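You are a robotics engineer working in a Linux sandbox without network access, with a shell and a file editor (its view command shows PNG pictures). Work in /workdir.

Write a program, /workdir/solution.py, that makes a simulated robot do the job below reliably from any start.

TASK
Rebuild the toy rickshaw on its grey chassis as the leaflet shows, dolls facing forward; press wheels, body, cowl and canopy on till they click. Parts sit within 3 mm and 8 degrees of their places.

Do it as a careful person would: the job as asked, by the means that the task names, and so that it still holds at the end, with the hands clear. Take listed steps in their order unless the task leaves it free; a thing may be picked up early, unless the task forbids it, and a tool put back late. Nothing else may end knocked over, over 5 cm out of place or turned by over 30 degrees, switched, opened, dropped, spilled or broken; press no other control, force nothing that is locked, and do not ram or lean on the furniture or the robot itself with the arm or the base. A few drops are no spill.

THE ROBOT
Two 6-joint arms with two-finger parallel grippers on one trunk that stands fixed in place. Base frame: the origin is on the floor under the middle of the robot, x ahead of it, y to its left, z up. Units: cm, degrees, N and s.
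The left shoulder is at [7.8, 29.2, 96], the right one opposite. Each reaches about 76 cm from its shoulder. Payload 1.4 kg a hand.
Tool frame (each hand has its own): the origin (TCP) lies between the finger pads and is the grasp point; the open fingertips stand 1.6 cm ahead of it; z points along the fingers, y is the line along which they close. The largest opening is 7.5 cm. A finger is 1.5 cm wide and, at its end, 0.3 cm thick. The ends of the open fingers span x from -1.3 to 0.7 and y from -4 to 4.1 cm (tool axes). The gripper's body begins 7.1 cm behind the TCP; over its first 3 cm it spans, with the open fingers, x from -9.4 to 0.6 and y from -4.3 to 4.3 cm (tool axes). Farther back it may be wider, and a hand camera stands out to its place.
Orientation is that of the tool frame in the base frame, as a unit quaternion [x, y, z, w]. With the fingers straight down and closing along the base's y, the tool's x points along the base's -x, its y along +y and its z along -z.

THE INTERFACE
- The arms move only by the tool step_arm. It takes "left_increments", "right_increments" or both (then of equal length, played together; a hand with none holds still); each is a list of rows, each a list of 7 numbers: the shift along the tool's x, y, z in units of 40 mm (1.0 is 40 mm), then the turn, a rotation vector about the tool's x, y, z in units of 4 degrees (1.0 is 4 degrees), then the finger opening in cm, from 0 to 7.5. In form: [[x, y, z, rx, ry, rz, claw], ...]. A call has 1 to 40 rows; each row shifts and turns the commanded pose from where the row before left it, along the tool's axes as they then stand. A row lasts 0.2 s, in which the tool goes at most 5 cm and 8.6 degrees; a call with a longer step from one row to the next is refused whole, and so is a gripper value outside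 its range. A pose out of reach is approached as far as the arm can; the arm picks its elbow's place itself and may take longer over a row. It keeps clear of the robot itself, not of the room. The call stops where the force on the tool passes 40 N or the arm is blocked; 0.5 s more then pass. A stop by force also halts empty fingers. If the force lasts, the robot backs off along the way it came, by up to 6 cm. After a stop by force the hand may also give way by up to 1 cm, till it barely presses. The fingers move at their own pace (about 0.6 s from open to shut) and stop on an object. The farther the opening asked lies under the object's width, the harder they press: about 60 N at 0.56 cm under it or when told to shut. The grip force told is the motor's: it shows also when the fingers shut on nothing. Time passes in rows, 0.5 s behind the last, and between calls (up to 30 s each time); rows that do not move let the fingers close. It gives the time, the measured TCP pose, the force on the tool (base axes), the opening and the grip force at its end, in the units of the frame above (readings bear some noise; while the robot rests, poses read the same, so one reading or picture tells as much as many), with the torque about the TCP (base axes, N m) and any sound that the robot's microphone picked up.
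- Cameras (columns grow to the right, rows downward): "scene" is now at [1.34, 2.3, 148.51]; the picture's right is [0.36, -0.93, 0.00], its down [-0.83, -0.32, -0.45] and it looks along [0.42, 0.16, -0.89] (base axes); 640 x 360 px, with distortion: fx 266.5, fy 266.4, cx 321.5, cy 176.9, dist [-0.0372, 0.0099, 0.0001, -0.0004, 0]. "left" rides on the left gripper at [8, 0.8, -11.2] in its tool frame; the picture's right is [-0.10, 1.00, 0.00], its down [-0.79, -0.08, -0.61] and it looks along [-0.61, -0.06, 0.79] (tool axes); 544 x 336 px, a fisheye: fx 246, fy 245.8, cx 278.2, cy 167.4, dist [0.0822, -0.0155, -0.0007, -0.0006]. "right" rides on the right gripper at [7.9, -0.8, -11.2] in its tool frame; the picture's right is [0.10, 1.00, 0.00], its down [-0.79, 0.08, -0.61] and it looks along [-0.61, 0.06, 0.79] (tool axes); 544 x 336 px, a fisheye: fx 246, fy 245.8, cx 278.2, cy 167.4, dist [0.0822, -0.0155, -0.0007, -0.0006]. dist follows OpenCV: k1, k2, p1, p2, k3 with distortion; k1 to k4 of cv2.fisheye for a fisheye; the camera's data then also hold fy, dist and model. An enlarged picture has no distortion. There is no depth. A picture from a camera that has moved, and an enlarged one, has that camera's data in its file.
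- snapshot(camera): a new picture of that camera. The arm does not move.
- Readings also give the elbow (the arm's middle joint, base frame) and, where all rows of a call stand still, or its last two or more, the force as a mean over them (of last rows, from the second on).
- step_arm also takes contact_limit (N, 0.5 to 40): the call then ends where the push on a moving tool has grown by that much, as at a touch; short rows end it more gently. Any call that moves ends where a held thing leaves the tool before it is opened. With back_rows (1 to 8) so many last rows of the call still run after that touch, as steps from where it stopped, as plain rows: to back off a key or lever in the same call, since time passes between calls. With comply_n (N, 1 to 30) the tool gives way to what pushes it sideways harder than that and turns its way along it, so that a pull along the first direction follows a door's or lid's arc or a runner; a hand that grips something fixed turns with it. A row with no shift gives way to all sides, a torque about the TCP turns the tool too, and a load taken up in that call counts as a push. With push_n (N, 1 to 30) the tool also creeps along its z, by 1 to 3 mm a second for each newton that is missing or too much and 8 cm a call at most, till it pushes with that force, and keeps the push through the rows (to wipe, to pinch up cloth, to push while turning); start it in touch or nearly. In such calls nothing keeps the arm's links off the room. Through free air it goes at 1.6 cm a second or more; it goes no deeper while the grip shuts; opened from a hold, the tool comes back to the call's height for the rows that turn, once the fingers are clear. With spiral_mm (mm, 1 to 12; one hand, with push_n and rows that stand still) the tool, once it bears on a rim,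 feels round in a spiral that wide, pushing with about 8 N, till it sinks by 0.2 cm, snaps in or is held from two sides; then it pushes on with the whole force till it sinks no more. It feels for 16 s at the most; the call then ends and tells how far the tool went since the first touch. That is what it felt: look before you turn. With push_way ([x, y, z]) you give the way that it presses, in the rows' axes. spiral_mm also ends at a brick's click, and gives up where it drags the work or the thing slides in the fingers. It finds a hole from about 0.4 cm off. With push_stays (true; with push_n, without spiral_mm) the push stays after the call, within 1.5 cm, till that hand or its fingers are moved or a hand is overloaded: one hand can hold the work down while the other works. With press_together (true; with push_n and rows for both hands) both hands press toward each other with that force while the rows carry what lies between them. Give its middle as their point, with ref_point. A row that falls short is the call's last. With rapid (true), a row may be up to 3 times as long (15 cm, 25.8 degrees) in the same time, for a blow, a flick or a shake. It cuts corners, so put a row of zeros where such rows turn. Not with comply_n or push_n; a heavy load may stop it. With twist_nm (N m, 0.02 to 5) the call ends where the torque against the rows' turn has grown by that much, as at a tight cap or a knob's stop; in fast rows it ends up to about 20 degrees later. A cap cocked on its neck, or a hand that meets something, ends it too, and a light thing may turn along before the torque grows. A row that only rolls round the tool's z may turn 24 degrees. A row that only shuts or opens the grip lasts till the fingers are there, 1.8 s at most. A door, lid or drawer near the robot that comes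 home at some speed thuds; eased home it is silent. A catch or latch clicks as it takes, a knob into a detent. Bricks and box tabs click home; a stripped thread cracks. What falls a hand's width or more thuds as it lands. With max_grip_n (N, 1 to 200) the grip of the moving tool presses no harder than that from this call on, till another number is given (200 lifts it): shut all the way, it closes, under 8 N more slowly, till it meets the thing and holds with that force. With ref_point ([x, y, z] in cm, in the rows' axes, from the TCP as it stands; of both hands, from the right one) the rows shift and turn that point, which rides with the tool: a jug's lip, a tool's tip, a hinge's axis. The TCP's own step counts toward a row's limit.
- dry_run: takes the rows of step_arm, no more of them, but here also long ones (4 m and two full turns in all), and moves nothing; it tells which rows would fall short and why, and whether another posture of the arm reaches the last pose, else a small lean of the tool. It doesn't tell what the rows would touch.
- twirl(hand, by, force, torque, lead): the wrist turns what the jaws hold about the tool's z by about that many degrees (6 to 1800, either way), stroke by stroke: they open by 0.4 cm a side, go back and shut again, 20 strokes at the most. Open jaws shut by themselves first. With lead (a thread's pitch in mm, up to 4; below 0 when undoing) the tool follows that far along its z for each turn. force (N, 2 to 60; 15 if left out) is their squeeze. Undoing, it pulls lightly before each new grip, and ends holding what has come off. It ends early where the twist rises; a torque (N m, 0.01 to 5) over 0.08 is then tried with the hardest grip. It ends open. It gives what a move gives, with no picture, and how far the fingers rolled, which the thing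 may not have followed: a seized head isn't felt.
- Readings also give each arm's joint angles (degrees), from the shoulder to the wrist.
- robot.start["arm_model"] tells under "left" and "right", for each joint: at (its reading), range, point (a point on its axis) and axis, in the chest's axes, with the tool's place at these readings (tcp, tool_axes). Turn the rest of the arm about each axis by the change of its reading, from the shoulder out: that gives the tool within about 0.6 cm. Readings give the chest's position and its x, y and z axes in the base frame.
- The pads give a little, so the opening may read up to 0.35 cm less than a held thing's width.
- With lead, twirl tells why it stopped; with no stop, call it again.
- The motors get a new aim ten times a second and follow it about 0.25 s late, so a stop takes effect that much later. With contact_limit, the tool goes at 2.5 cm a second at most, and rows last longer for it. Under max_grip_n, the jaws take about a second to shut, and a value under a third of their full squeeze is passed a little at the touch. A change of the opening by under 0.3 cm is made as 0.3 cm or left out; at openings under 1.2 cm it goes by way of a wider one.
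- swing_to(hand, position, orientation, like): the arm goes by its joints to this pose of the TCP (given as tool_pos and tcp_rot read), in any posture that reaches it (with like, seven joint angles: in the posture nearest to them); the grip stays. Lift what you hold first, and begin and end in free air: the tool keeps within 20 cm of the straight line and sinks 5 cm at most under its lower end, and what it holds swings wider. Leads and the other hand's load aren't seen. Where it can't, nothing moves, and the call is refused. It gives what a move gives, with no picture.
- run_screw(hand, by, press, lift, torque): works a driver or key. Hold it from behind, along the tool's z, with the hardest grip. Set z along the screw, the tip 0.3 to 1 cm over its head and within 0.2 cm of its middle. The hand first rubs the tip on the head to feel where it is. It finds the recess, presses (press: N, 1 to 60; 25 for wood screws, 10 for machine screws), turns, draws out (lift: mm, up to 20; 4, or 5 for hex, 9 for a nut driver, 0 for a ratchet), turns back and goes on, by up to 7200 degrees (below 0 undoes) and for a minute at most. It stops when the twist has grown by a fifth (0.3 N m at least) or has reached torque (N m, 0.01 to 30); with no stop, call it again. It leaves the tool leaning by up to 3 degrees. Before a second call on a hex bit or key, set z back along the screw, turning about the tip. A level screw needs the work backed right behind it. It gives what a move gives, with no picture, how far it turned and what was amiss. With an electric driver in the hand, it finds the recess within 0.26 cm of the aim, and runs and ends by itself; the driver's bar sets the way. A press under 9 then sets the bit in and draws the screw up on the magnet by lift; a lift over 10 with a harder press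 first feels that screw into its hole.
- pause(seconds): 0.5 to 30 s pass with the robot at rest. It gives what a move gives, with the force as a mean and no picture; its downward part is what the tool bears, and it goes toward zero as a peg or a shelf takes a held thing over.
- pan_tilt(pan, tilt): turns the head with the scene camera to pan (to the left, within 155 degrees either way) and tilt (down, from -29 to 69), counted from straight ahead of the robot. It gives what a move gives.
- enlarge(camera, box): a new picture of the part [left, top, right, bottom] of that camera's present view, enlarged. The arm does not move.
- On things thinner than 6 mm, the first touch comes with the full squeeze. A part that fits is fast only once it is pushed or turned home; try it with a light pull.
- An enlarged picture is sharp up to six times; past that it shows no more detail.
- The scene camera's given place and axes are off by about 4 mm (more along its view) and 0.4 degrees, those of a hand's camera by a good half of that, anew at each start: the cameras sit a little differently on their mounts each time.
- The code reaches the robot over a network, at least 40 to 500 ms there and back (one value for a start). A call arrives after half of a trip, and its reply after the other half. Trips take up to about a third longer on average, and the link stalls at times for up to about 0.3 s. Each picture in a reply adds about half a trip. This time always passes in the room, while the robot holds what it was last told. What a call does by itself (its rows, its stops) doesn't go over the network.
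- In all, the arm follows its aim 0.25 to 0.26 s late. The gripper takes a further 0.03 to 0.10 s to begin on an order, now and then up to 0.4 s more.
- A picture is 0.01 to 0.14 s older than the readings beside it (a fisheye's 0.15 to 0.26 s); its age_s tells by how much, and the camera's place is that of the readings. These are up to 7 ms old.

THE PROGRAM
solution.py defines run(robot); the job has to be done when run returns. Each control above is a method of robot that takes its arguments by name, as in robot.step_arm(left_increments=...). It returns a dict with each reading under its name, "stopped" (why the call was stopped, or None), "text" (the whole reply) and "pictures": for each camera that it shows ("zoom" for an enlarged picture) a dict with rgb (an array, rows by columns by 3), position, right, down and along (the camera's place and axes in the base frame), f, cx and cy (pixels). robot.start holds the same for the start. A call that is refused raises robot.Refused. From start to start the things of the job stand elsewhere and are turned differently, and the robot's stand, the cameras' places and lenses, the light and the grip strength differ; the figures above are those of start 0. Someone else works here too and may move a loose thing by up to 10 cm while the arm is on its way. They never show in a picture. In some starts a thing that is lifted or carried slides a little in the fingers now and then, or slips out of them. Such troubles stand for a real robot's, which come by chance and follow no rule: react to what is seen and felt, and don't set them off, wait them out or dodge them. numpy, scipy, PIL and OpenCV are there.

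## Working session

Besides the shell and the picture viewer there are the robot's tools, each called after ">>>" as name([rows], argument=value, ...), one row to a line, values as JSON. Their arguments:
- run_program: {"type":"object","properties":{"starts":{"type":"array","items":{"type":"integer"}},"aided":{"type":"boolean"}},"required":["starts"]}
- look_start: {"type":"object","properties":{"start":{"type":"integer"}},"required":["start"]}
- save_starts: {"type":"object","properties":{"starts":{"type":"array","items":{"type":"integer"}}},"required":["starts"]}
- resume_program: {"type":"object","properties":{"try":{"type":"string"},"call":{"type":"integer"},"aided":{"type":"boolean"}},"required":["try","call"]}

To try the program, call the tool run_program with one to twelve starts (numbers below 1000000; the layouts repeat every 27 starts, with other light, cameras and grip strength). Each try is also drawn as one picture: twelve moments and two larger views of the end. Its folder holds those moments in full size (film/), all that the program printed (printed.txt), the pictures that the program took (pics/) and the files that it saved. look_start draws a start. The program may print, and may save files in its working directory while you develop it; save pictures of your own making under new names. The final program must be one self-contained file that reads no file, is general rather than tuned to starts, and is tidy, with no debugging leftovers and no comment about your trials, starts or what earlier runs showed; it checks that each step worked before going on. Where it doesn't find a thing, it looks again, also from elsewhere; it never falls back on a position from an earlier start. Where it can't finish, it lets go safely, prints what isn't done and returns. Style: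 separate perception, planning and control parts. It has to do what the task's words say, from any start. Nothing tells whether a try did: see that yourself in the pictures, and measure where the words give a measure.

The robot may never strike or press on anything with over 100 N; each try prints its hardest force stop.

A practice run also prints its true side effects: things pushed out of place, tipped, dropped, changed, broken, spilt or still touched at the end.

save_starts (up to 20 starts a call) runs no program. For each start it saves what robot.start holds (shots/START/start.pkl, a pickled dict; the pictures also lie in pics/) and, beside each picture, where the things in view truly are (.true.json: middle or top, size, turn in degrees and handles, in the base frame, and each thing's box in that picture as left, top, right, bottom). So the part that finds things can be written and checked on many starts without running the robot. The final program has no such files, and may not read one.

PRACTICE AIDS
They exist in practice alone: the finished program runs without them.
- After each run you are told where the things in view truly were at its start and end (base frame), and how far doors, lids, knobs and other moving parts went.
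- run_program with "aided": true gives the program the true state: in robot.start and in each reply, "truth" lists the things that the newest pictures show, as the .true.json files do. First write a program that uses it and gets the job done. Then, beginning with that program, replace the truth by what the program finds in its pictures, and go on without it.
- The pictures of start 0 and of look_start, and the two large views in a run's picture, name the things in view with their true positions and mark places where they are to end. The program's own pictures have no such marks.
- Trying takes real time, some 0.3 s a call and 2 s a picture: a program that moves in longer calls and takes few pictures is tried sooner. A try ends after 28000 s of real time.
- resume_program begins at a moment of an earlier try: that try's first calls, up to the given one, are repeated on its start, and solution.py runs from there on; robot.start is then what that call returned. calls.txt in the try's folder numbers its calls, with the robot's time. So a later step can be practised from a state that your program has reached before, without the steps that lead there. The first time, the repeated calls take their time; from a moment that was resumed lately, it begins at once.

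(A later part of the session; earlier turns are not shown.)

View /tmp/a.png

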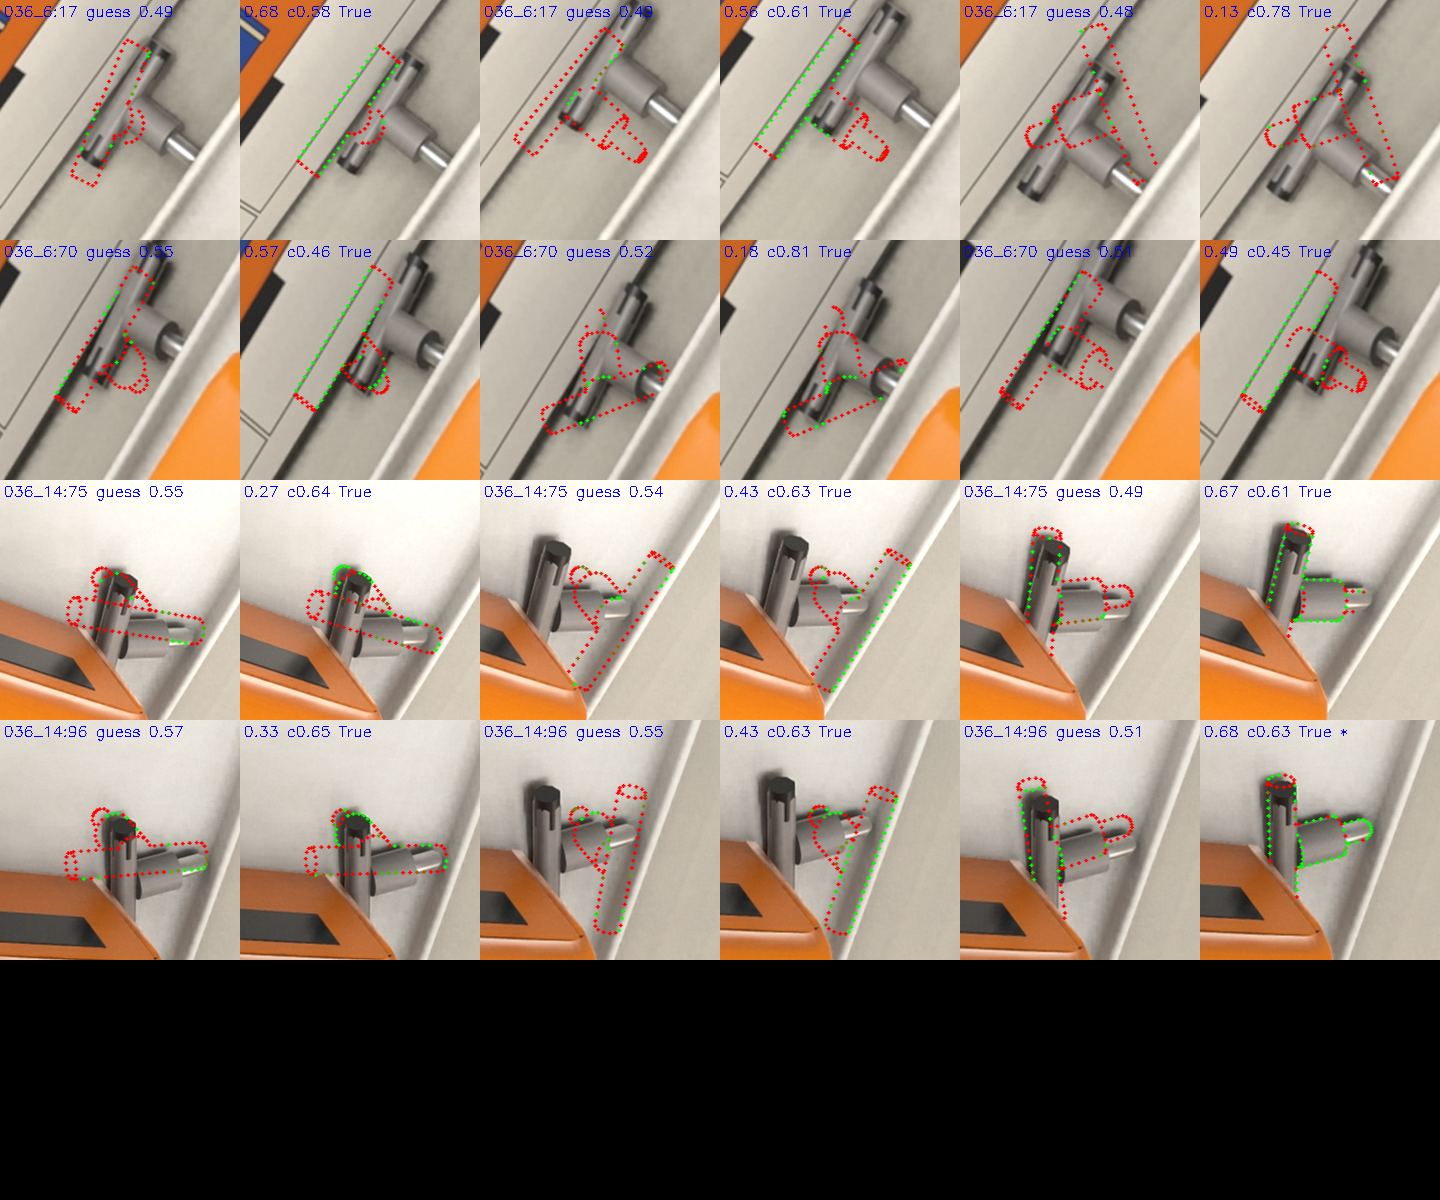

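```bash
cd /workdir; ls; wc -l src/*.py exp/harness.py
```

```text
exp
old
pics
runs
shots
solution.py
src
start0
   170 src/belief.py
    66 src/eyes.py
   117 src/geo.py
   229 src/job.py
    75 src/kin.py
   139 src/parts.py
   481 src/plan.py
   231 src/rig.py
   271 src/scout.py
   183 src/shapes.py
   223 src/spot.py
   367 src/steps.py
   287 src/vision.py
   178 exp/harness.py
  3017 total
```

```bash
cd /workdir; cat src/geo.py src/kin.py src/shapes.py src/parts.py
```

```text
import numpy as np
from scipy.spatial.transform import Rotation

SKEW = np.array([np.cross(np.eye(3), axis) for axis in np.eye(3)]).reshape(3, 9)
UP = np.array([0.0, 0.0, 1.0])


def norm(v):
    return np.linalg.norm(v, axis=-1)


def unit(v):
    v = np.asarray(v, float)
    return v / (norm(v)[..., None] + 1e-12)


def direction(axis):
    return np.eye(3)["xyz".index(axis)] if isinstance(axis, str) else unit(axis)


def skew(v):
    return (v @ SKEW).reshape(*np.shape(v), 3)


def rot(vector):
    """The rotation matrix of a rotation vector in radians. Like most helpers here, it also takes stacks."""
    vector = np.asarray(vector, float)
    angle = norm(vector)[..., None, None] + 1e-12
    k = skew(vector) / angle
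    return np.eye(3) + np.sin(angle) * k + (1 - np.cos(angle)) * k @ k


def rotvec(matrix):
    return Rotation.from_matrix(matrix[:3, :3]).as_rotvec()


def pose(position=(0, 0, 0), axes=np.eye(3)):
    t = np.zeros((*np.broadcast_shapes(np.shape(position)[:-1], np.shape(axes)[:-2]), 4, 4))
    t[..., :3, :3], t[..., :3, 3], t[..., 3, 3] = axes, position, 1
    return t


def shift(x=0.0, y=0.0, z=0.0):
    return pose((x, y, z))


def turn(axis, degrees):
    return pose(axes=rot(direction(axis) * np.radians(degrees)[..., None]))


def inv(t):
    return pose(-np.einsum("...ji,...j->...i", t[..., :3, :3], t[..., :3, 3]), t[..., :3, :3].swapaxes(-1, -2))


def apply(t, points):
    points = np.asarray(points, float)
    return points @ t[..., :3, :3].swapaxes(-1, -2) + (t[..., :3, 3] if points.ndim == 1 else t[..., None, :3, 3])


def angle_to(a, b):
    """The angle in degrees between two directions."""
    return np.degrees(np.arccos(np.clip(np.sum(unit(a) * unit(b), -1), -1, 1)))


def angle_between(a, b):
    """The angle in degrees between the orientations of two poses."""
    return np.degrees(np.arccos(np.clip((np.sum(a[..., :3, :3] * b[..., :3, :3], (-1, -2)) - 1) / 2, -1, 1)))


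def apart(a, b):
    """How far two poses of a tool are apart, in cm at its fingers' ends."""
    return norm((a - b)[..., :3, 3]) + angle_between(a, b) / 40


def blend(a, b, s):
    return pose(a[:3, 3] + s * (b[:3, 3] - a[:3, 3]), a[:3, :3] @ rot(s * rotvec(inv(a) @ b)))


def frame_along(z, y):
    """Axes with this z, and with y as near to the given direction as can be."""
    z = unit(z)
    x = unit(np.cross(y, z))
    return np.stack([x, np.cross(z, x), np.broadcast_to(z, x.shape)], -1)


def heading(v):
    return np.degrees(np.arctan2(v[..., 1], v[..., 0]))


def wrap(degrees, period=360.0):
    return (degrees + period / 2) % period - period / 2


def orthonormal(matrix):
    u, _, v = np.linalg.svd(matrix)
    return u @ v


def adjoint(t):
    matrix = np.zeros((6, 6))
    matrix[:3, :3] = matrix[3:, 3:] = t[:3, :3]
    matrix[:3, 3:] = skew(t[:3, 3]) @ t[:3, :3]
    return matrix


def twist_pose(twist):
    return pose(twist[:3], rot(twist[3:]))


def pose_twist(t):
    return np.r_[t[:3, 3], rotvec(t)]


def spread(cm, degrees, at=None):
    """The covariance of a pose with these standard deviations along and about its axes, or those of frame `at`."""
    covariance = np.diag(np.r_[np.broadcast_to(cm, 3), np.radians(np.broadcast_to(degrees, 3))] ** 2)
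    return covariance if at is None else adjoint(at) @ covariance @ adjoint(at).T
import numpy as np
from geo import *

JOINTS = [0, 1, 3, 4, 5, 6]
MOST_BEND = 133  # an elbow that is bent farther brings the hand against the arm


class Chain:
    """The kinematics of one arm, as its motors read it. Joint angles are in degrees; stacks are welcome."""

    def __init__(self, start, side):
        model = start["arm_model"][side]
        chest = pose(start["chest position"], orthonormal(np.array(start["chest axes"]).T))
        self.home = np.array(model["at"])[JOINTS]
        self.limits = np.array(model["range"])[JOINTS]
        self.limits[2, 1] = min(self.limits[2, 1], MOST_BEND)
        self.points = apply(chest, np.array(model["point"])[JOINTS])
        self.axes = unit(np.array(model["axis"])[JOINTS] @ chest[:3, :3].T)
        self.tool = chest @ pose(model["tcp"], orthonormal(np.array(model["tool_axes"]).T))
        self.base = self.points[0]
        wrist = self.points[5] + self.axes[5] * (self.axes[5] @ (self.points[4] - self.points[5]))
        self.wrist_in_tool = apply(inv(self.tool), wrist)
        self.outward = unit((wrist - self.base) * [1, 1, 0])
        self.sideways = np.cross(UP, self.outward)
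        plane = [(p - self.base) @ self.outward + 1j * p[2] for p in (*self.points[1:4], wrist)]
        self.shoulder, self.links = plane[0], np.diff(plane)
        self.signs = np.sign([self.axes[0][2], *(-self.axes[1:4] @ self.sideways)])

    def forward(self, q):
        """The tool's pose, and a point on each joint's axis and its direction."""
        turns = rot(self.axes * np.radians(q - self.home)[..., None])
        steps = pose(self.points - np.einsum("...kij,kj->...ki", turns, self.points), turns)
        for joint in range(1, 6):
            steps[..., joint, :, :] = steps[..., joint - 1, :, :] @ steps[..., joint, :, :]
        points, axes = (np.einsum("...kij,kj->...ki", steps[..., :3, :3], v) for v in (self.points, self.axes))
        return steps[..., 5, :, :] @ self.tool, points + steps[..., :3, 3], axes

    def pose(self, q):
        return self.forward(q)[0]

    def inverse(self, target):
        """The elbow-up joint angles of a pose, whatever the joints' ranges; out of reach, the arm is straight."""
        wrist = apply(target, self.wrist_in_tool) - self.base * [1, 1, 0]
        swing = np.radians(heading(wrist) - heading(self.outward))
        axes = rot(-swing[..., None] * UP) @ target[..., :3, :3]
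        last = np.exp(1j * np.arctan2(axes[..., 2, 2], axes[..., 2] @ self.outward))
        upper, fore, hand = np.abs(self.links)
        span = norm(wrist[..., :2]) + 1j * wrist[..., 2] - last * hand - self.shoulder
        length = np.clip(abs(span), abs(upper - fore) + 0.01, upper + fore - 0.01)
        span *= length / abs(span)
        elbow = span / length * upper * np.exp(1j * np.arccos((upper ** 2 + length ** 2 - fore ** 2) / (2 * upper * length)))
        pitches = np.angle(np.stack([elbow, span - elbow, last], -1) / self.links)
        turns = [swing, *np.moveaxis(np.diff(pitches, prepend=0), -1, 0)]
        turns = [angle * sign for angle, sign in zip(turns, self.signs)]
        axes = rot(self.sideways * pitches[..., 2:]) @ axes
        for joint, column in ((4, 2), (5, 0)):
            first, now = self.tool[:3, column], axes[..., column]
            turns.append(np.arctan2(now @ np.cross(self.axes[joint], first), now @ first))
            axes = rot(-self.axes[joint] * turns[-1][..., None]) @ axes
        middle = self.limits.mean(1)
        return middle + wrap(self.home + np.degrees(np.stack(turns, -1)) - middle)

    def leeway(self, q):
        """How many degrees the nearest joint is from its end. A nearly straight elbow counts as an end, and so does
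        a wrist that is nearly locked."""
        bend = np.degrees(np.angle(self.links[0] / self.links[1])) - self.signs[2] * (q[..., 2] - self.home[2])
        ends = np.minimum(q - self.limits[:, 0], self.limits[:, 1] - q) - [0, 0, 0, 0, 12, 0]
        return np.minimum(ends.min(-1), (bend * abs(bend) - 16 ** 2) / 75)

    def weight_torques(self, q):
        """Roughly what the arm's own weight puts on each joint, in N m."""
        t, points, axes = self.forward(q)
        places = [points[1], points[1:3].mean(0), points[2:4].mean(0), points[4], points[5], apply(t, (-4, 0, -10))]
        levers = np.triu(np.tile([0, 14, 10, 4.5, 4, 7.5], (6, 1)))[..., None] * (places - points[:, None])
        return np.sum(np.cross(UP, levers.sum(1)) * axes, 1) / 100
import functools
import numpy as np
from scipy.spatial import ConvexHull
from geo import *

COLOURS = dict(
    table=(195, 190, 180), floor=(195, 190, 180), paper=(200, 195, 180), grey=(120, 118, 118), black=(32, 32, 32), finger=(38, 38, 38), hole=(10, 10, 10),
    steel=(120, 120, 120), lead=(75, 73, 73), red=(150, 35, 32), brown=(88, 48, 28), orange=(205, 110, 25),
    blue=(42, 65, 135), strap=(175, 170, 165), green=(40, 80, 40), pink=(140, 65, 80), skin=(140, 90, 55),
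    hair=(38, 32, 28), yellow=(170, 130, 15), lamp=(150, 145, 125), wood=(140, 105, 60), hub=(105, 105, 105))


class Solid:
    """A convex piece of one colour: the hull of some points, swollen by a rounding radius."""

    def __init__(self, points, colour, radius=0.0, trust=1.0):
        self.points, self.colour, self.radius, self.trust = np.asarray(points, float), colour, radius, trust

    def moved(self, t):
        return Solid(apply(t, self.points), self.colour, self.radius, self.trust)


def box(x, y, z, colour, radius=0.0, trust=1.0):
    spans = [(-s, s) if np.isscalar(s) else sorted(s) for s in (x, y, z)]
    x, y, z = [(low + radius, high - radius) for low, high in spans]
    return Solid([(a, b, c) for a in x for b in y for c in z], colour, radius, trust)


def slab(outline, y, colour, radius=0.0, trust=1.0):
    """An outline in the x-z plane, drawn out along y."""
    return Solid([(a, b, c) for a, c in outline for b in ((-y, y) if np.isscalar(y) else y)], colour, radius, trust)


def lathe(profile, colour, at=(0, 0, 0), axis="z", sides=20, trust=1.0):
    """A profile of (radius, height) pairs, turned about an axis."""
    angles = np.arange(sides) * 2 * np.pi / sides
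    swell = 1 + (1 - np.cos(np.pi / sides)) * 0.6
    points = np.array([(r * swell * np.cos(a), r * swell * np.sin(a), h) for r, h in profile for a in angles])
    order = dict(x=[2, 0, 1], y=[1, 2, 0], z=[0, 1, 2])[axis]
    return Solid(points[:, order] + at, colour, trust=trust)


def mirrored(*solids):
    return [*solids, *(s.moved(np.diag([1.0, -1, 1, 1])) for s in solids)]


def drawn(sign, *strokes):
    """Bright (1) or dark (-1) lines between pairs of ends, as points along them and their directions."""
    parts = [np.linspace(a, b, int(norm(np.subtract(b, a)) / 1.5)) for a, b in strokes]
    return sign, np.float32(np.vstack(parts)), np.float32(np.vstack([unit(np.gradient(part, axis=0)) for part in parts]))


class Shape:
    """Solids made ready for sight tests (face planes) and for fitting (points along the edges).
    `alike` tells in how many ways it can be turned about z with no change to be seen (0: in any way);
    `pinches` are (middle, axis, width, cost) of the places where two fingers can hold it;
    a pale thing is known by its thin `lines`, and by its `prints`: for some colours, the points that have it."""

    def __init__(self, solids, pinches=(), alike=1, round_=False, spacing=0.2, lines=None, prints=()):
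        self.solids, self.pinches, self.alike, self.round = solids, pinches, alike, round_
        self.lines, self.prints = lines, prints
        self.hulls = [ConvexHull(solid.points) for solid in solids]
        planes, starts, rows = [], [], []
        for index, (solid, hull) in enumerate(zip(solids, self.hulls)):
            faces = hull.equations
            if solid.radius > 0.05:
                bevels = (faces[:, None] + faces[hull.neighbors]).reshape(-1, 4)
                faces = np.vstack([faces, bevels / norm(bevels[:, :3])[:, None]])
            faces = faces[np.unique(faces.round(4), axis=0, return_index=True)[1]]
            starts.append(sum(map(len, planes)))
            planes.append(faces - [0, 0, 0, solid.radius])
            if solid.trust > 0:
                rows += [(*row, index) for row in self._edge_points(hull, spacing)]
        self.planes, self.starts = np.vstack(planes).astype(np.float32), np.array(starts)
        rows = np.array(rows).reshape(-1, 14)
        self.point, self.tangent, self.face_a, self.face_b = (rows[:, i:i + 3] for i in (0, 3, 6, 9))
        self.length, self.owner = rows[:, 12], rows[:, 13].astype(int)
        self.radius = np.array([s.radius for s in solids])[self.owner]
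        self.trust = np.array([s.trust for s in solids])[self.owner]
        self.sharp = (np.sum(self.face_a * self.face_b, 1) < 0.65) & (self.radius < 0.04)
        self.colours = np.array([COLOURS[s.colour] for s in solids], float)
        self.unseen = np.array([s.colour == "floor" for s in solids])
        for out, along in ((self.face_a, self.face_b), (self.face_b, self.face_a)):
            beyond = self._heights(self.point + 0.06 * out - 0.03 * along)
            same = np.all(self.colours[:, None] == self.colours[self.owner], 2)
            self.sharp &= ~np.any((beyond < 0) & same, 0)
        corners = np.vstack([s.points + s.radius * way for s in solids for way in (*np.eye(3), *-np.eye(3))])
        self.corners = corners[ConvexHull(corners).vertices]
        self.low, self.high = corners.min(0), corners.max(0)
        self.middle, self.reach = (self.low + self.high) / 2, norm(self.high - self.low) / 2

    @staticmethod
    def _edge_points(hull, spacing):
        for face, neighbours in enumerate(hull.neighbors):
            for corner, other in enumerate(neighbours):
                a, b = hull.equations[face, :3], hull.equations[other, :3]
                if other < face or a @ b > 0.9999:
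                    continue
                start, end = hull.points[np.delete(hull.simplices[face], corner)]
                length = norm(end - start)
                count = max(1, int(round(length / spacing)))
                for s in (np.arange(count) + 0.5) / count:
                    yield (*(start + s * (end - start)), *((end - start) / length), *a, *b, length / count)

    def joined(self, other, t):
        return Shape([*self.solids, *(solid.moved(t) for solid in other.solids)], self.pinches)

    def nearest_alike(self, t, other):
        """Of the poses in which the shape looks as it does in `t`, the one that is nearest to another."""
        poses = t @ turn("z", np.arange(0, 360, 360 / (self.alike or 360)))
        return poses[angle_between(poses, other).argmin()]

    def turn_between(self, t, other):
        """By how many degrees two poses differ, but for turns that change little to be seen."""
        return angle_to(t[:3, 2], other[:3, 2]) if self.round else angle_between(self.nearest_alike(t, other), other)

    def cast(self, origin, rays):
        """Distance along each unit ray to the first solid that it meets (inf if none), and that solid."""
        depth, solid = np.full(len(rays), np.inf), np.zeros(len(rays), int)
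        to_middle = self.middle - origin
        along = rays @ to_middle
        near = np.flatnonzero(to_middle @ to_middle - along ** 2 < self.reach ** 2)
        if len(near):
            height = (self.planes[:, :3] @ origin + self.planes[:, 3]).astype(np.float32)[:, None]
            slope = self.planes[:, :3] @ rays[near].T.astype(np.float32)
            slope[slope == 0] = 1e-9
            crossing = -height / slope
            enter = np.maximum.reduceat(np.where(slope < 0, crossing, 0), self.starts)
            leave = np.minimum.reduceat(np.where(slope > 0, crossing, np.inf), self.starts)
            enter[(enter >= leave) | (enter <= 0) | self.unseen[:, None]] = np.inf
            solid[near] = enter.argmin(0)
            depth[near] = enter.min(0)
        return depth, solid

    def _heights(self, points):
        return np.maximum.reduceat(self.planes[:, :3] @ points.T.astype(np.float32) + self.planes[:, 3:], self.starts)

    def gap(self, t, spheres, most=2.0):
        """For each set of spheres (x, y, z, radius), at least how far it is from the shape at pose `t`."""
        points, radii = (spheres[..., :3] - t[:3, 3]) @ t[:3, :3], spheres[..., 3]
        gaps = norm(np.maximum(np.abs(points - self.middle) - (self.high - self.middle), 0)) - radii
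        near = gaps < most
        if near.any():
            exact = self._heights(points[near]).min(0) - radii[near]
            gaps[near] = np.where(gaps[near] > -radii[near], np.maximum(gaps[near], exact), exact)
        return np.minimum(gaps.min(-1), most)

    def skin(self):
        """Some points of the surface, as spheres."""
        points = np.vstack([self.point[::1 + len(self.point) // 110], self.corners[::1 + len(self.corners) // 40]])
        return np.column_stack([points, np.zeros(len(points))])

    def main_colours(self):
        """The colours that cover much of it, the chief one first."""
        colours, kinds = np.unique(self.colours, axis=0, return_inverse=True)
        areas = np.bincount(kinds.ravel(), [hull.area for hull in self.hulls])
        return np.array([colours[n] for n in np.argsort(-areas) if areas[n] > 0.2 * areas.max() and colours[n].min() < 150])

    def balance(self):
        """The centre of its weight."""
        return np.average([s.points.mean(0) for s in self.solids], 0, [hull.volume for hull in self.hulls])

    def steadiness(self, down):
        """By how many degrees it can be tipped, lying with this direction down, before it falls."""
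        points = (self.corners - self.balance) @ frame_along(down, (0.1, 1, 0.2))
        height = points[:, 2].max()
        feet = points[points[:, 2] > height - 0.04, :2]
        return np.degrees(np.arctan2(-ConvexHull(feet, qhull_options="QJ").equations[:, 2].max(), height)) if len(feet) > 2 else 0.0

    def rests(self):
        """The poses in which it can lie over the origin on the plane z = 0, each with its steadiness."""
        downs = [-UP, UP, (1, 0, 0), (-1, 0, 0)] if self.round else [-UP, *ConvexHull(self.corners).equations[:, :3]]
        found = []
        for steadiness, down in sorted(((self.steadiness(down), down) for down in map(unit, downs)), key=lambda e: -e[0]):
            lying = self.round and down[2] == 0
            if (steadiness > 2.5 or lying) and all(angle_to(down, -t[2, :3]) > 12 for t, _ in found):
                t = pose(axes=frame_along(-down, (0, 1, 0) if abs(down[1]) < 0.8 else UP).T)
                found.append((shift(*-apply(t, self.middle)[:2], (self.corners @ down).max()) @ t, max(steadiness, 8 * lying)))
        return found
import functools
from shapes import *


def peg(x, y, low, top, colour):
    return lathe([(0.29, low), (0.29, top - 0.15), (0.18, top)], colour, (x, y, 0), sides=12)


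def stub(x, inner, outer):
    return lathe([(0.25, inner), (0.25, outer - 0.12), (0.16, outer)], "steel", (x, 0, 0.7), "y", 12, 0.3)


def bevelled(x, y, z, colour, bevel=0.15):
    """A key that narrows at its top."""
    return Solid([*box(x, y, (z[0], z[1] - bevel), colour).points,
                  *box((x[0] + bevel, x[1] - bevel), y - bevel, z, colour).points], colour)


def arch(x, z, inner, outer, y, colour):
    angles = np.radians(np.linspace(25, 155, 7))
    return [slab([(x + r * np.cos(a), z + r * np.sin(a)) for a in pair for r in (inner, outer)], y, colour)
            for pair in zip(angles, angles[1:])]


def dome(radius, low, colour, at, axis="z", rings=7, sides=20, trust=1.0):
    """The part of a ball that lies more than `low` beyond its middle."""
    angles = np.linspace(np.arcsin(low / radius), 1.53, rings)
    return lathe(zip(radius * np.cos(angles), radius * np.sin(angles)), colour, at, axis, sides, trust)


HEAD = (0, 0, 3.235)


def doll(colour):
    return Shape([lathe([(0.86, 0), (0.89, 0.3), (0.89, 1.8), (0.67, 2.3), (0.3, 2.55)], colour, sides=24),
                  dome(0.825, -0.8, "skin", HEAD, rings=12), dome(0.85, 0.41, "hair", HEAD, rings=5),
                  dome(0.845, -0.16, "hair", HEAD, "x").moved(turn("z", 180)),
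                  *mirrored(dome(0.107, -0.09, "hair", (0.72, 0.28, 3.3), "x", 4, 6, 0.5))], across(1.2, 1.78, 0), round_=True)


def across(height, width, cost):
    """Pinches from all sides of something round."""
    return [((0, 0, height), (np.cos(a), np.sin(a), 0), width, cost) for a in np.radians(range(0, 180, 30))]


CHASSIS = Shape([
    box((0, 12.9), 2.5, (0, 1.2), "grey", 0.03), box((12.9, 15.5), 0.365, (0.02, 1.2), "black"),
    box((-0.28, 0), 2.38, (0.28, 0.81), "black"), bevelled((8.5, 9.27), 0.84, (1.2, 1.93), "grey"),
    *mirrored(stub(2.82, 2.5, 3.3), stub(14.73, 0.365, 1.19), peg(3.52, 1.3, 1.2, 2, "grey"), peg(12.01, 1.3, 1.2, 2, "grey"))],
    [((x, 0, 0.6), "y", 5.0, abs(x - 7.5) / 4) for x in (1.0, 4.8, 6.0, 7.2, 8.6, 10.2, 11.6)])
WHEEL = Shape([lathe([(1.55, 0), (1.7, 0.22), (1.7, 0.87), (1.55, 1.02)], "black", sides=32),
               lathe([(1.1, 0.9), (1.1, 1.025)], "hub", sides=24, trust=0.5),
               lathe([(0.3, -0.005), (0.3, 0.1)], "hole", sides=12, trust=0.7)],
              across(0.55, 3.4, 0), alike=0, round_=True)
BODY = Shape([
    box(3.5, 2.5, (0, 0.9), "black"), box((-3.5, -3.14), 2.5, (0.9, 3.2), "black"),
    box((3.15, 3.5), 2.5, (0.9, 2.4), "black"), box((-3.76, -3.5), 2.76, (2.45, 2.7), "black"),
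    box((-0.09, 0.21), 0.8, (0.9, 1.5), "black"), box((-3.53, -3.5), 1.02, (1.04, 1.79), "yellow"),
    *mirrored(slab([(-3.5, 0.9), (-3.5, 3.2), (0.81, 3.2), (1.41, 2.0), (1.41, 0.9)], (2.14, 2.5), "black"),
              slab([(1.41, 0.9), (1.41, 1.37), (3.15, 2.4), (3.5, 2.4), (3.5, 0.9)], (2.14, 2.5), "black"),
              box((-3.5, 0.6), (2.5, 2.76), (2.45, 2.7), "black"), *arch(-0.7, -0.485, 2.02, 2.24, (2.5, 3.71), "black"),
              box((-3.56, -3.5), (1.4, 2.25), (1.15, 2.0), "red"))],
    [((-0.3, 0, 2.57), "y", 5.52, 0), ((2.7, 0, 0.9), "y", 5.0, 2), ((3.325, 0, 1.8), "x", 0.35, 3),
     ((-3.2, 1.9, 1.6), "z", 3.2, 4), ((-3.2, -1.9, 1.6), "z", 3.2, 4)])
COWL = Shape([
    box((-1.5, 0.9), 2.5, (0, 2.68), "black"), lathe([(0.29, 2.66), (0.29, 2.685)], "hole", (-0.9, 0, 0), sides=12),
    *mirrored(lathe([(0.425, 0.9), (0.34, 1.03), (0.13, 1.09)], "lamp", (0, 2.01, 1.975), "x", 12)),
    slab([(0.9, 1.48), (0.9, 1.77), (2.53, 1.87), (3.72, 1.57), (4.19, 1.18)], 1.59, "orange")],
    [((-0.2, 0, 1.6), "y", 5.0, 0), ((-0.3, 0, 2.3), "x", 2.4, 2), *(((-0.3, y, 1.34), "z", 2.68, 2) for y in (-1.7, 0, 1.7))])
SEAT = Shape([box(1.2, 1.49, (0, 1.99), "brown", 0.08), box((-1.49, -1.11), 1.49, (0.92, 3.2), "brown", 0.12),
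              peg(0, 0, 1.99, 2.79, "brown")],
             [((-0.1, 0, 1.4), "y", 2.98, 0), ((-0.15, 0, 1.5), "x", 2.69, 1), ((-1.3, 0, 2.7), "x", 0.38, 3)])
BENCH = Shape([box((-1.83, 1.06), 2.05, (0, 1.3), "red", 0.16), box((-1.83, -1.12), 2.05, (1.27, 4.03), "red", 0.22),
               peg(0, 0, 1.3, 2.09, "red")],
              [((-1.475, 0, 3.2), "y", 4.1, 0), ((-0.4, 0, 0.65), "y", 4.1, 0.5), ((-1.475, 0, 3.2), "x", 0.71, 0.5),
               ((0, 1.3, 0.65), "z", 1.3, 2), ((0, -1.3, 0.65), "z", 1.3, 2)])
HANDLEBAR = Shape([lathe([(0.15, -0.9), (0.245, -0.77), (0.245, 0)], "steel", sides=12, trust=0.5),
                   lathe([(0.495, 0), (0.495, 1.21)], "lead"), lathe([(0.317, -1.8), (0.317, 1.8)], "lead", (0, 0, 1.51), "y", 12)],
                  [*(((x, 0, 1.5), "y", 3.4, 0.5 + 5 * abs(x)) for x in (-0.15, 0, 0.15)), ((0, 0, 1.5), "x", 0.62, 1.5),
                   ((0, 0, 0.65), "x", 0.98, 0), ((0, 0, 0.55), "y", 0.98, 1.5), ((0, 0, 0.45), "z", 2.7, 3),
                   *(((0, y, 1.5), "z", 0.62, abs(y)) for y in (-1.5, -1.15, 1.15, 1.5))], alike=2)
DRIVER, PASSENGER = doll("green"), doll("pink")
QUARTER = np.radians(np.linspace(0, 90, 6))


def roof_rib(x, low, top):
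    return [(x, side * y, z) for side in (-1, 1)
            for y, z in [(2.85, low), *zip(1.98 + 0.87 * np.cos(QUARTER), top - 0.69 + 0.69 * np.sin(QUARTER))]]


def screen_frame(low, top, y):
    return slab([(6.6 - 0.107 * z - back, z) for z in (low, top) for back in (0, 0.54)], y, "orange")


CANOPY = Shape([
    Solid([*(p for a in QUARTER for p in roof_rib(-5.13 - 1.47 * np.cos(a), 4, 4.54 + 1.07 * np.sin(a))),
           *roof_rib(-2.55, 4, 5.61)], "orange"),
    Solid([*roof_rib(-2.55, 4.8, 5.61), *roof_rib(4.9, 4.8, 5.61), *roof_rib(6.17, 4.69, 5.42)], "orange"),
    box((-6.6, -6.35), 2.6, (0, 4), "orange"), box((-6.62, -6.6), 1.4, (2.17, 3.57), "lead"),
    screen_frame(0, 0.67, 2.13), screen_frame(4.52, 5, 2.13), bevelled((-2.65, -0.85), 0.4, (5.61, 6.4), "orange"),
    *mirrored(box((-6.6, -2.55), (2.6, 2.85), (0, 4), "orange"), screen_frame(0, 5, (2.13, 2.5)))],
    [((-1.0, 0, 4.85), "y", 5.65, 0.5), ((-3.2, 0, 4.0), "y", 5.65, 0), ((2.5, 0, 4.85), "y", 5.65, 2),
     ((-4.3, 1.7, 2.8), "z", 5.61, 3), ((-4.3, -1.7, 2.8), "z", 5.61, 3)])
SUITCASE = Shape([box(1.9, 1.3, (0, 1.59), "blue", 0.1), box((1.24, 1.58), 1.315, (0.06, 1.62), "strap"),
                  box((-1.58, -1.24), 1.315, (0.06, 1.62), "strap")],
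                 [((0, 0, 0.85), "y", 2.6, 0), ((0, 0, 0.85), "x", 3.8, 0.3), ((0, 0, 0.795), "z", 1.59, 1)], alike=2)
BLOCK = Shape([box(0.9, 0.9, (0, 1.2), "wood")], alike=4)
PAGE = shift(z=0.2) @ turn("y", 30)
LEAFLET = Shape([slab([(0, 0), (19.3, 0), (15.1, 26.5), (0, 0.2)], 21, "paper")], spacing=1.0, lines=drawn(
    -1, *(apply(PAGE, [(0, -20, z), (0, 20, z)]) for z in (-0.16, 0.72, 9.56, 18.32, 27.12)),
    *(apply(PAGE, [(0, y, 1), (0, y, 27)]) for y in (-20.24, -10.16, 0, 10.16, 20.24))),
    prints=[(colour, apply(PAGE, [(0, y, z) for y, z in spots])) for colour, spots in (
        ("blue", [(5.1, 5.4), (-3.9, 7.9), (-13.3, 4.5), (1.1, 8.6)]),
        ("orange", [(15.6, 6.4), (-5.8, 6.8), (-1.9, 6), (-7.6, 3), (-11.3, 4.5), (-16, 4.5), (-19, 4.6), (14.7, 13.7)]),
        ("black", [(16.3, 14.3), (-13.5, 23.3), (-2.5, 3.6), (8.7, 20.2), (3.8, 23.4), (-8.8, 21.8)]))])
TRAY_FLOOR = 0.4
TRAY = Shape([box(15.4, 10.9, (0, TRAY_FLOOR), "floor", trust=0), *mirrored(box(15.5, (10.6, 11), (0, 1.5), "table")),
              box((15.1, 15.5), 11, (0, 1.5), "table"), box((-15.5, -15.1), 11, (0, 1.5), "table")], alike=2, spacing=1.0,
             lines=drawn(1, *([(-14, y, 1.5), (14, y, 1.5)] for y in (-10.8, 10.8)), *([(x, -9.5, 1.5), (x, 9.5, 1.5)] for x in (-15.3, 15.3))))

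BASE_PLATE = Shape([box((-20, 18), 38, (78, 86.5), "black", trust=0)])
UNSEEN = Shape([box((20, 120), 100, (0, 12), "black", trust=0), box((52, 120), 100, (0, 30), "black", trust=0),
                *mirrored(box((0, 120), (58, 100), (0, 80), "black", trust=0))])
WALL = Shape([box((0, 60), 150, (0, 80), "black", trust=0)])
MAST = Shape([box((-12, 0), 4, (86, 150), "black", trust=0)])

FINGER_SECTIONS = [  # z; then x and the inner and outer y of the front edge; then those of the back edge
    (1.52, 0.5, 0, 0.05, -0.25, 0.05, 0.1), (1.3, 0.65, 0, 0.25, -0.54, 0, 0.27), (0, 0.68, 0, 0.44, -1.7, 0, 0.49),
    (-1.5, 0.66, 0, 0.73, -3.06, 0.08, 0.76), (-3, 0.67, 0.16, 1.34, -4.39, 0.17, 1.41),
    (-4.5, 0.66, 0.21, 1.97, -6.18, 0.32, 1.66), (-6.2, 0.66, 0.43, 2.58, -9.14, 0.3, 1.5)]


@functools.lru_cache(maxsize=64)
def gripper(width):
    """The hand at an opening, in the tool frame."""
    rings = [[(xf, width / 2 + a, z), (xf, width / 2 + b, z), (xb, width / 2 + c, z), (xb, width / 2 + d, z)]
             for z, xf, a, b, xb, c, d in FINGER_SECTIONS]
    pieces = [Solid(a + b, "finger", trust=float(a[0][2] > -2)) for a, b in zip(rings, rings[1:])]
    return Shape([*mirrored(*pieces), box((-9.4, 0.7), 5.5, (-10, -6.2), "finger", trust=0)], spacing=0.3)
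```

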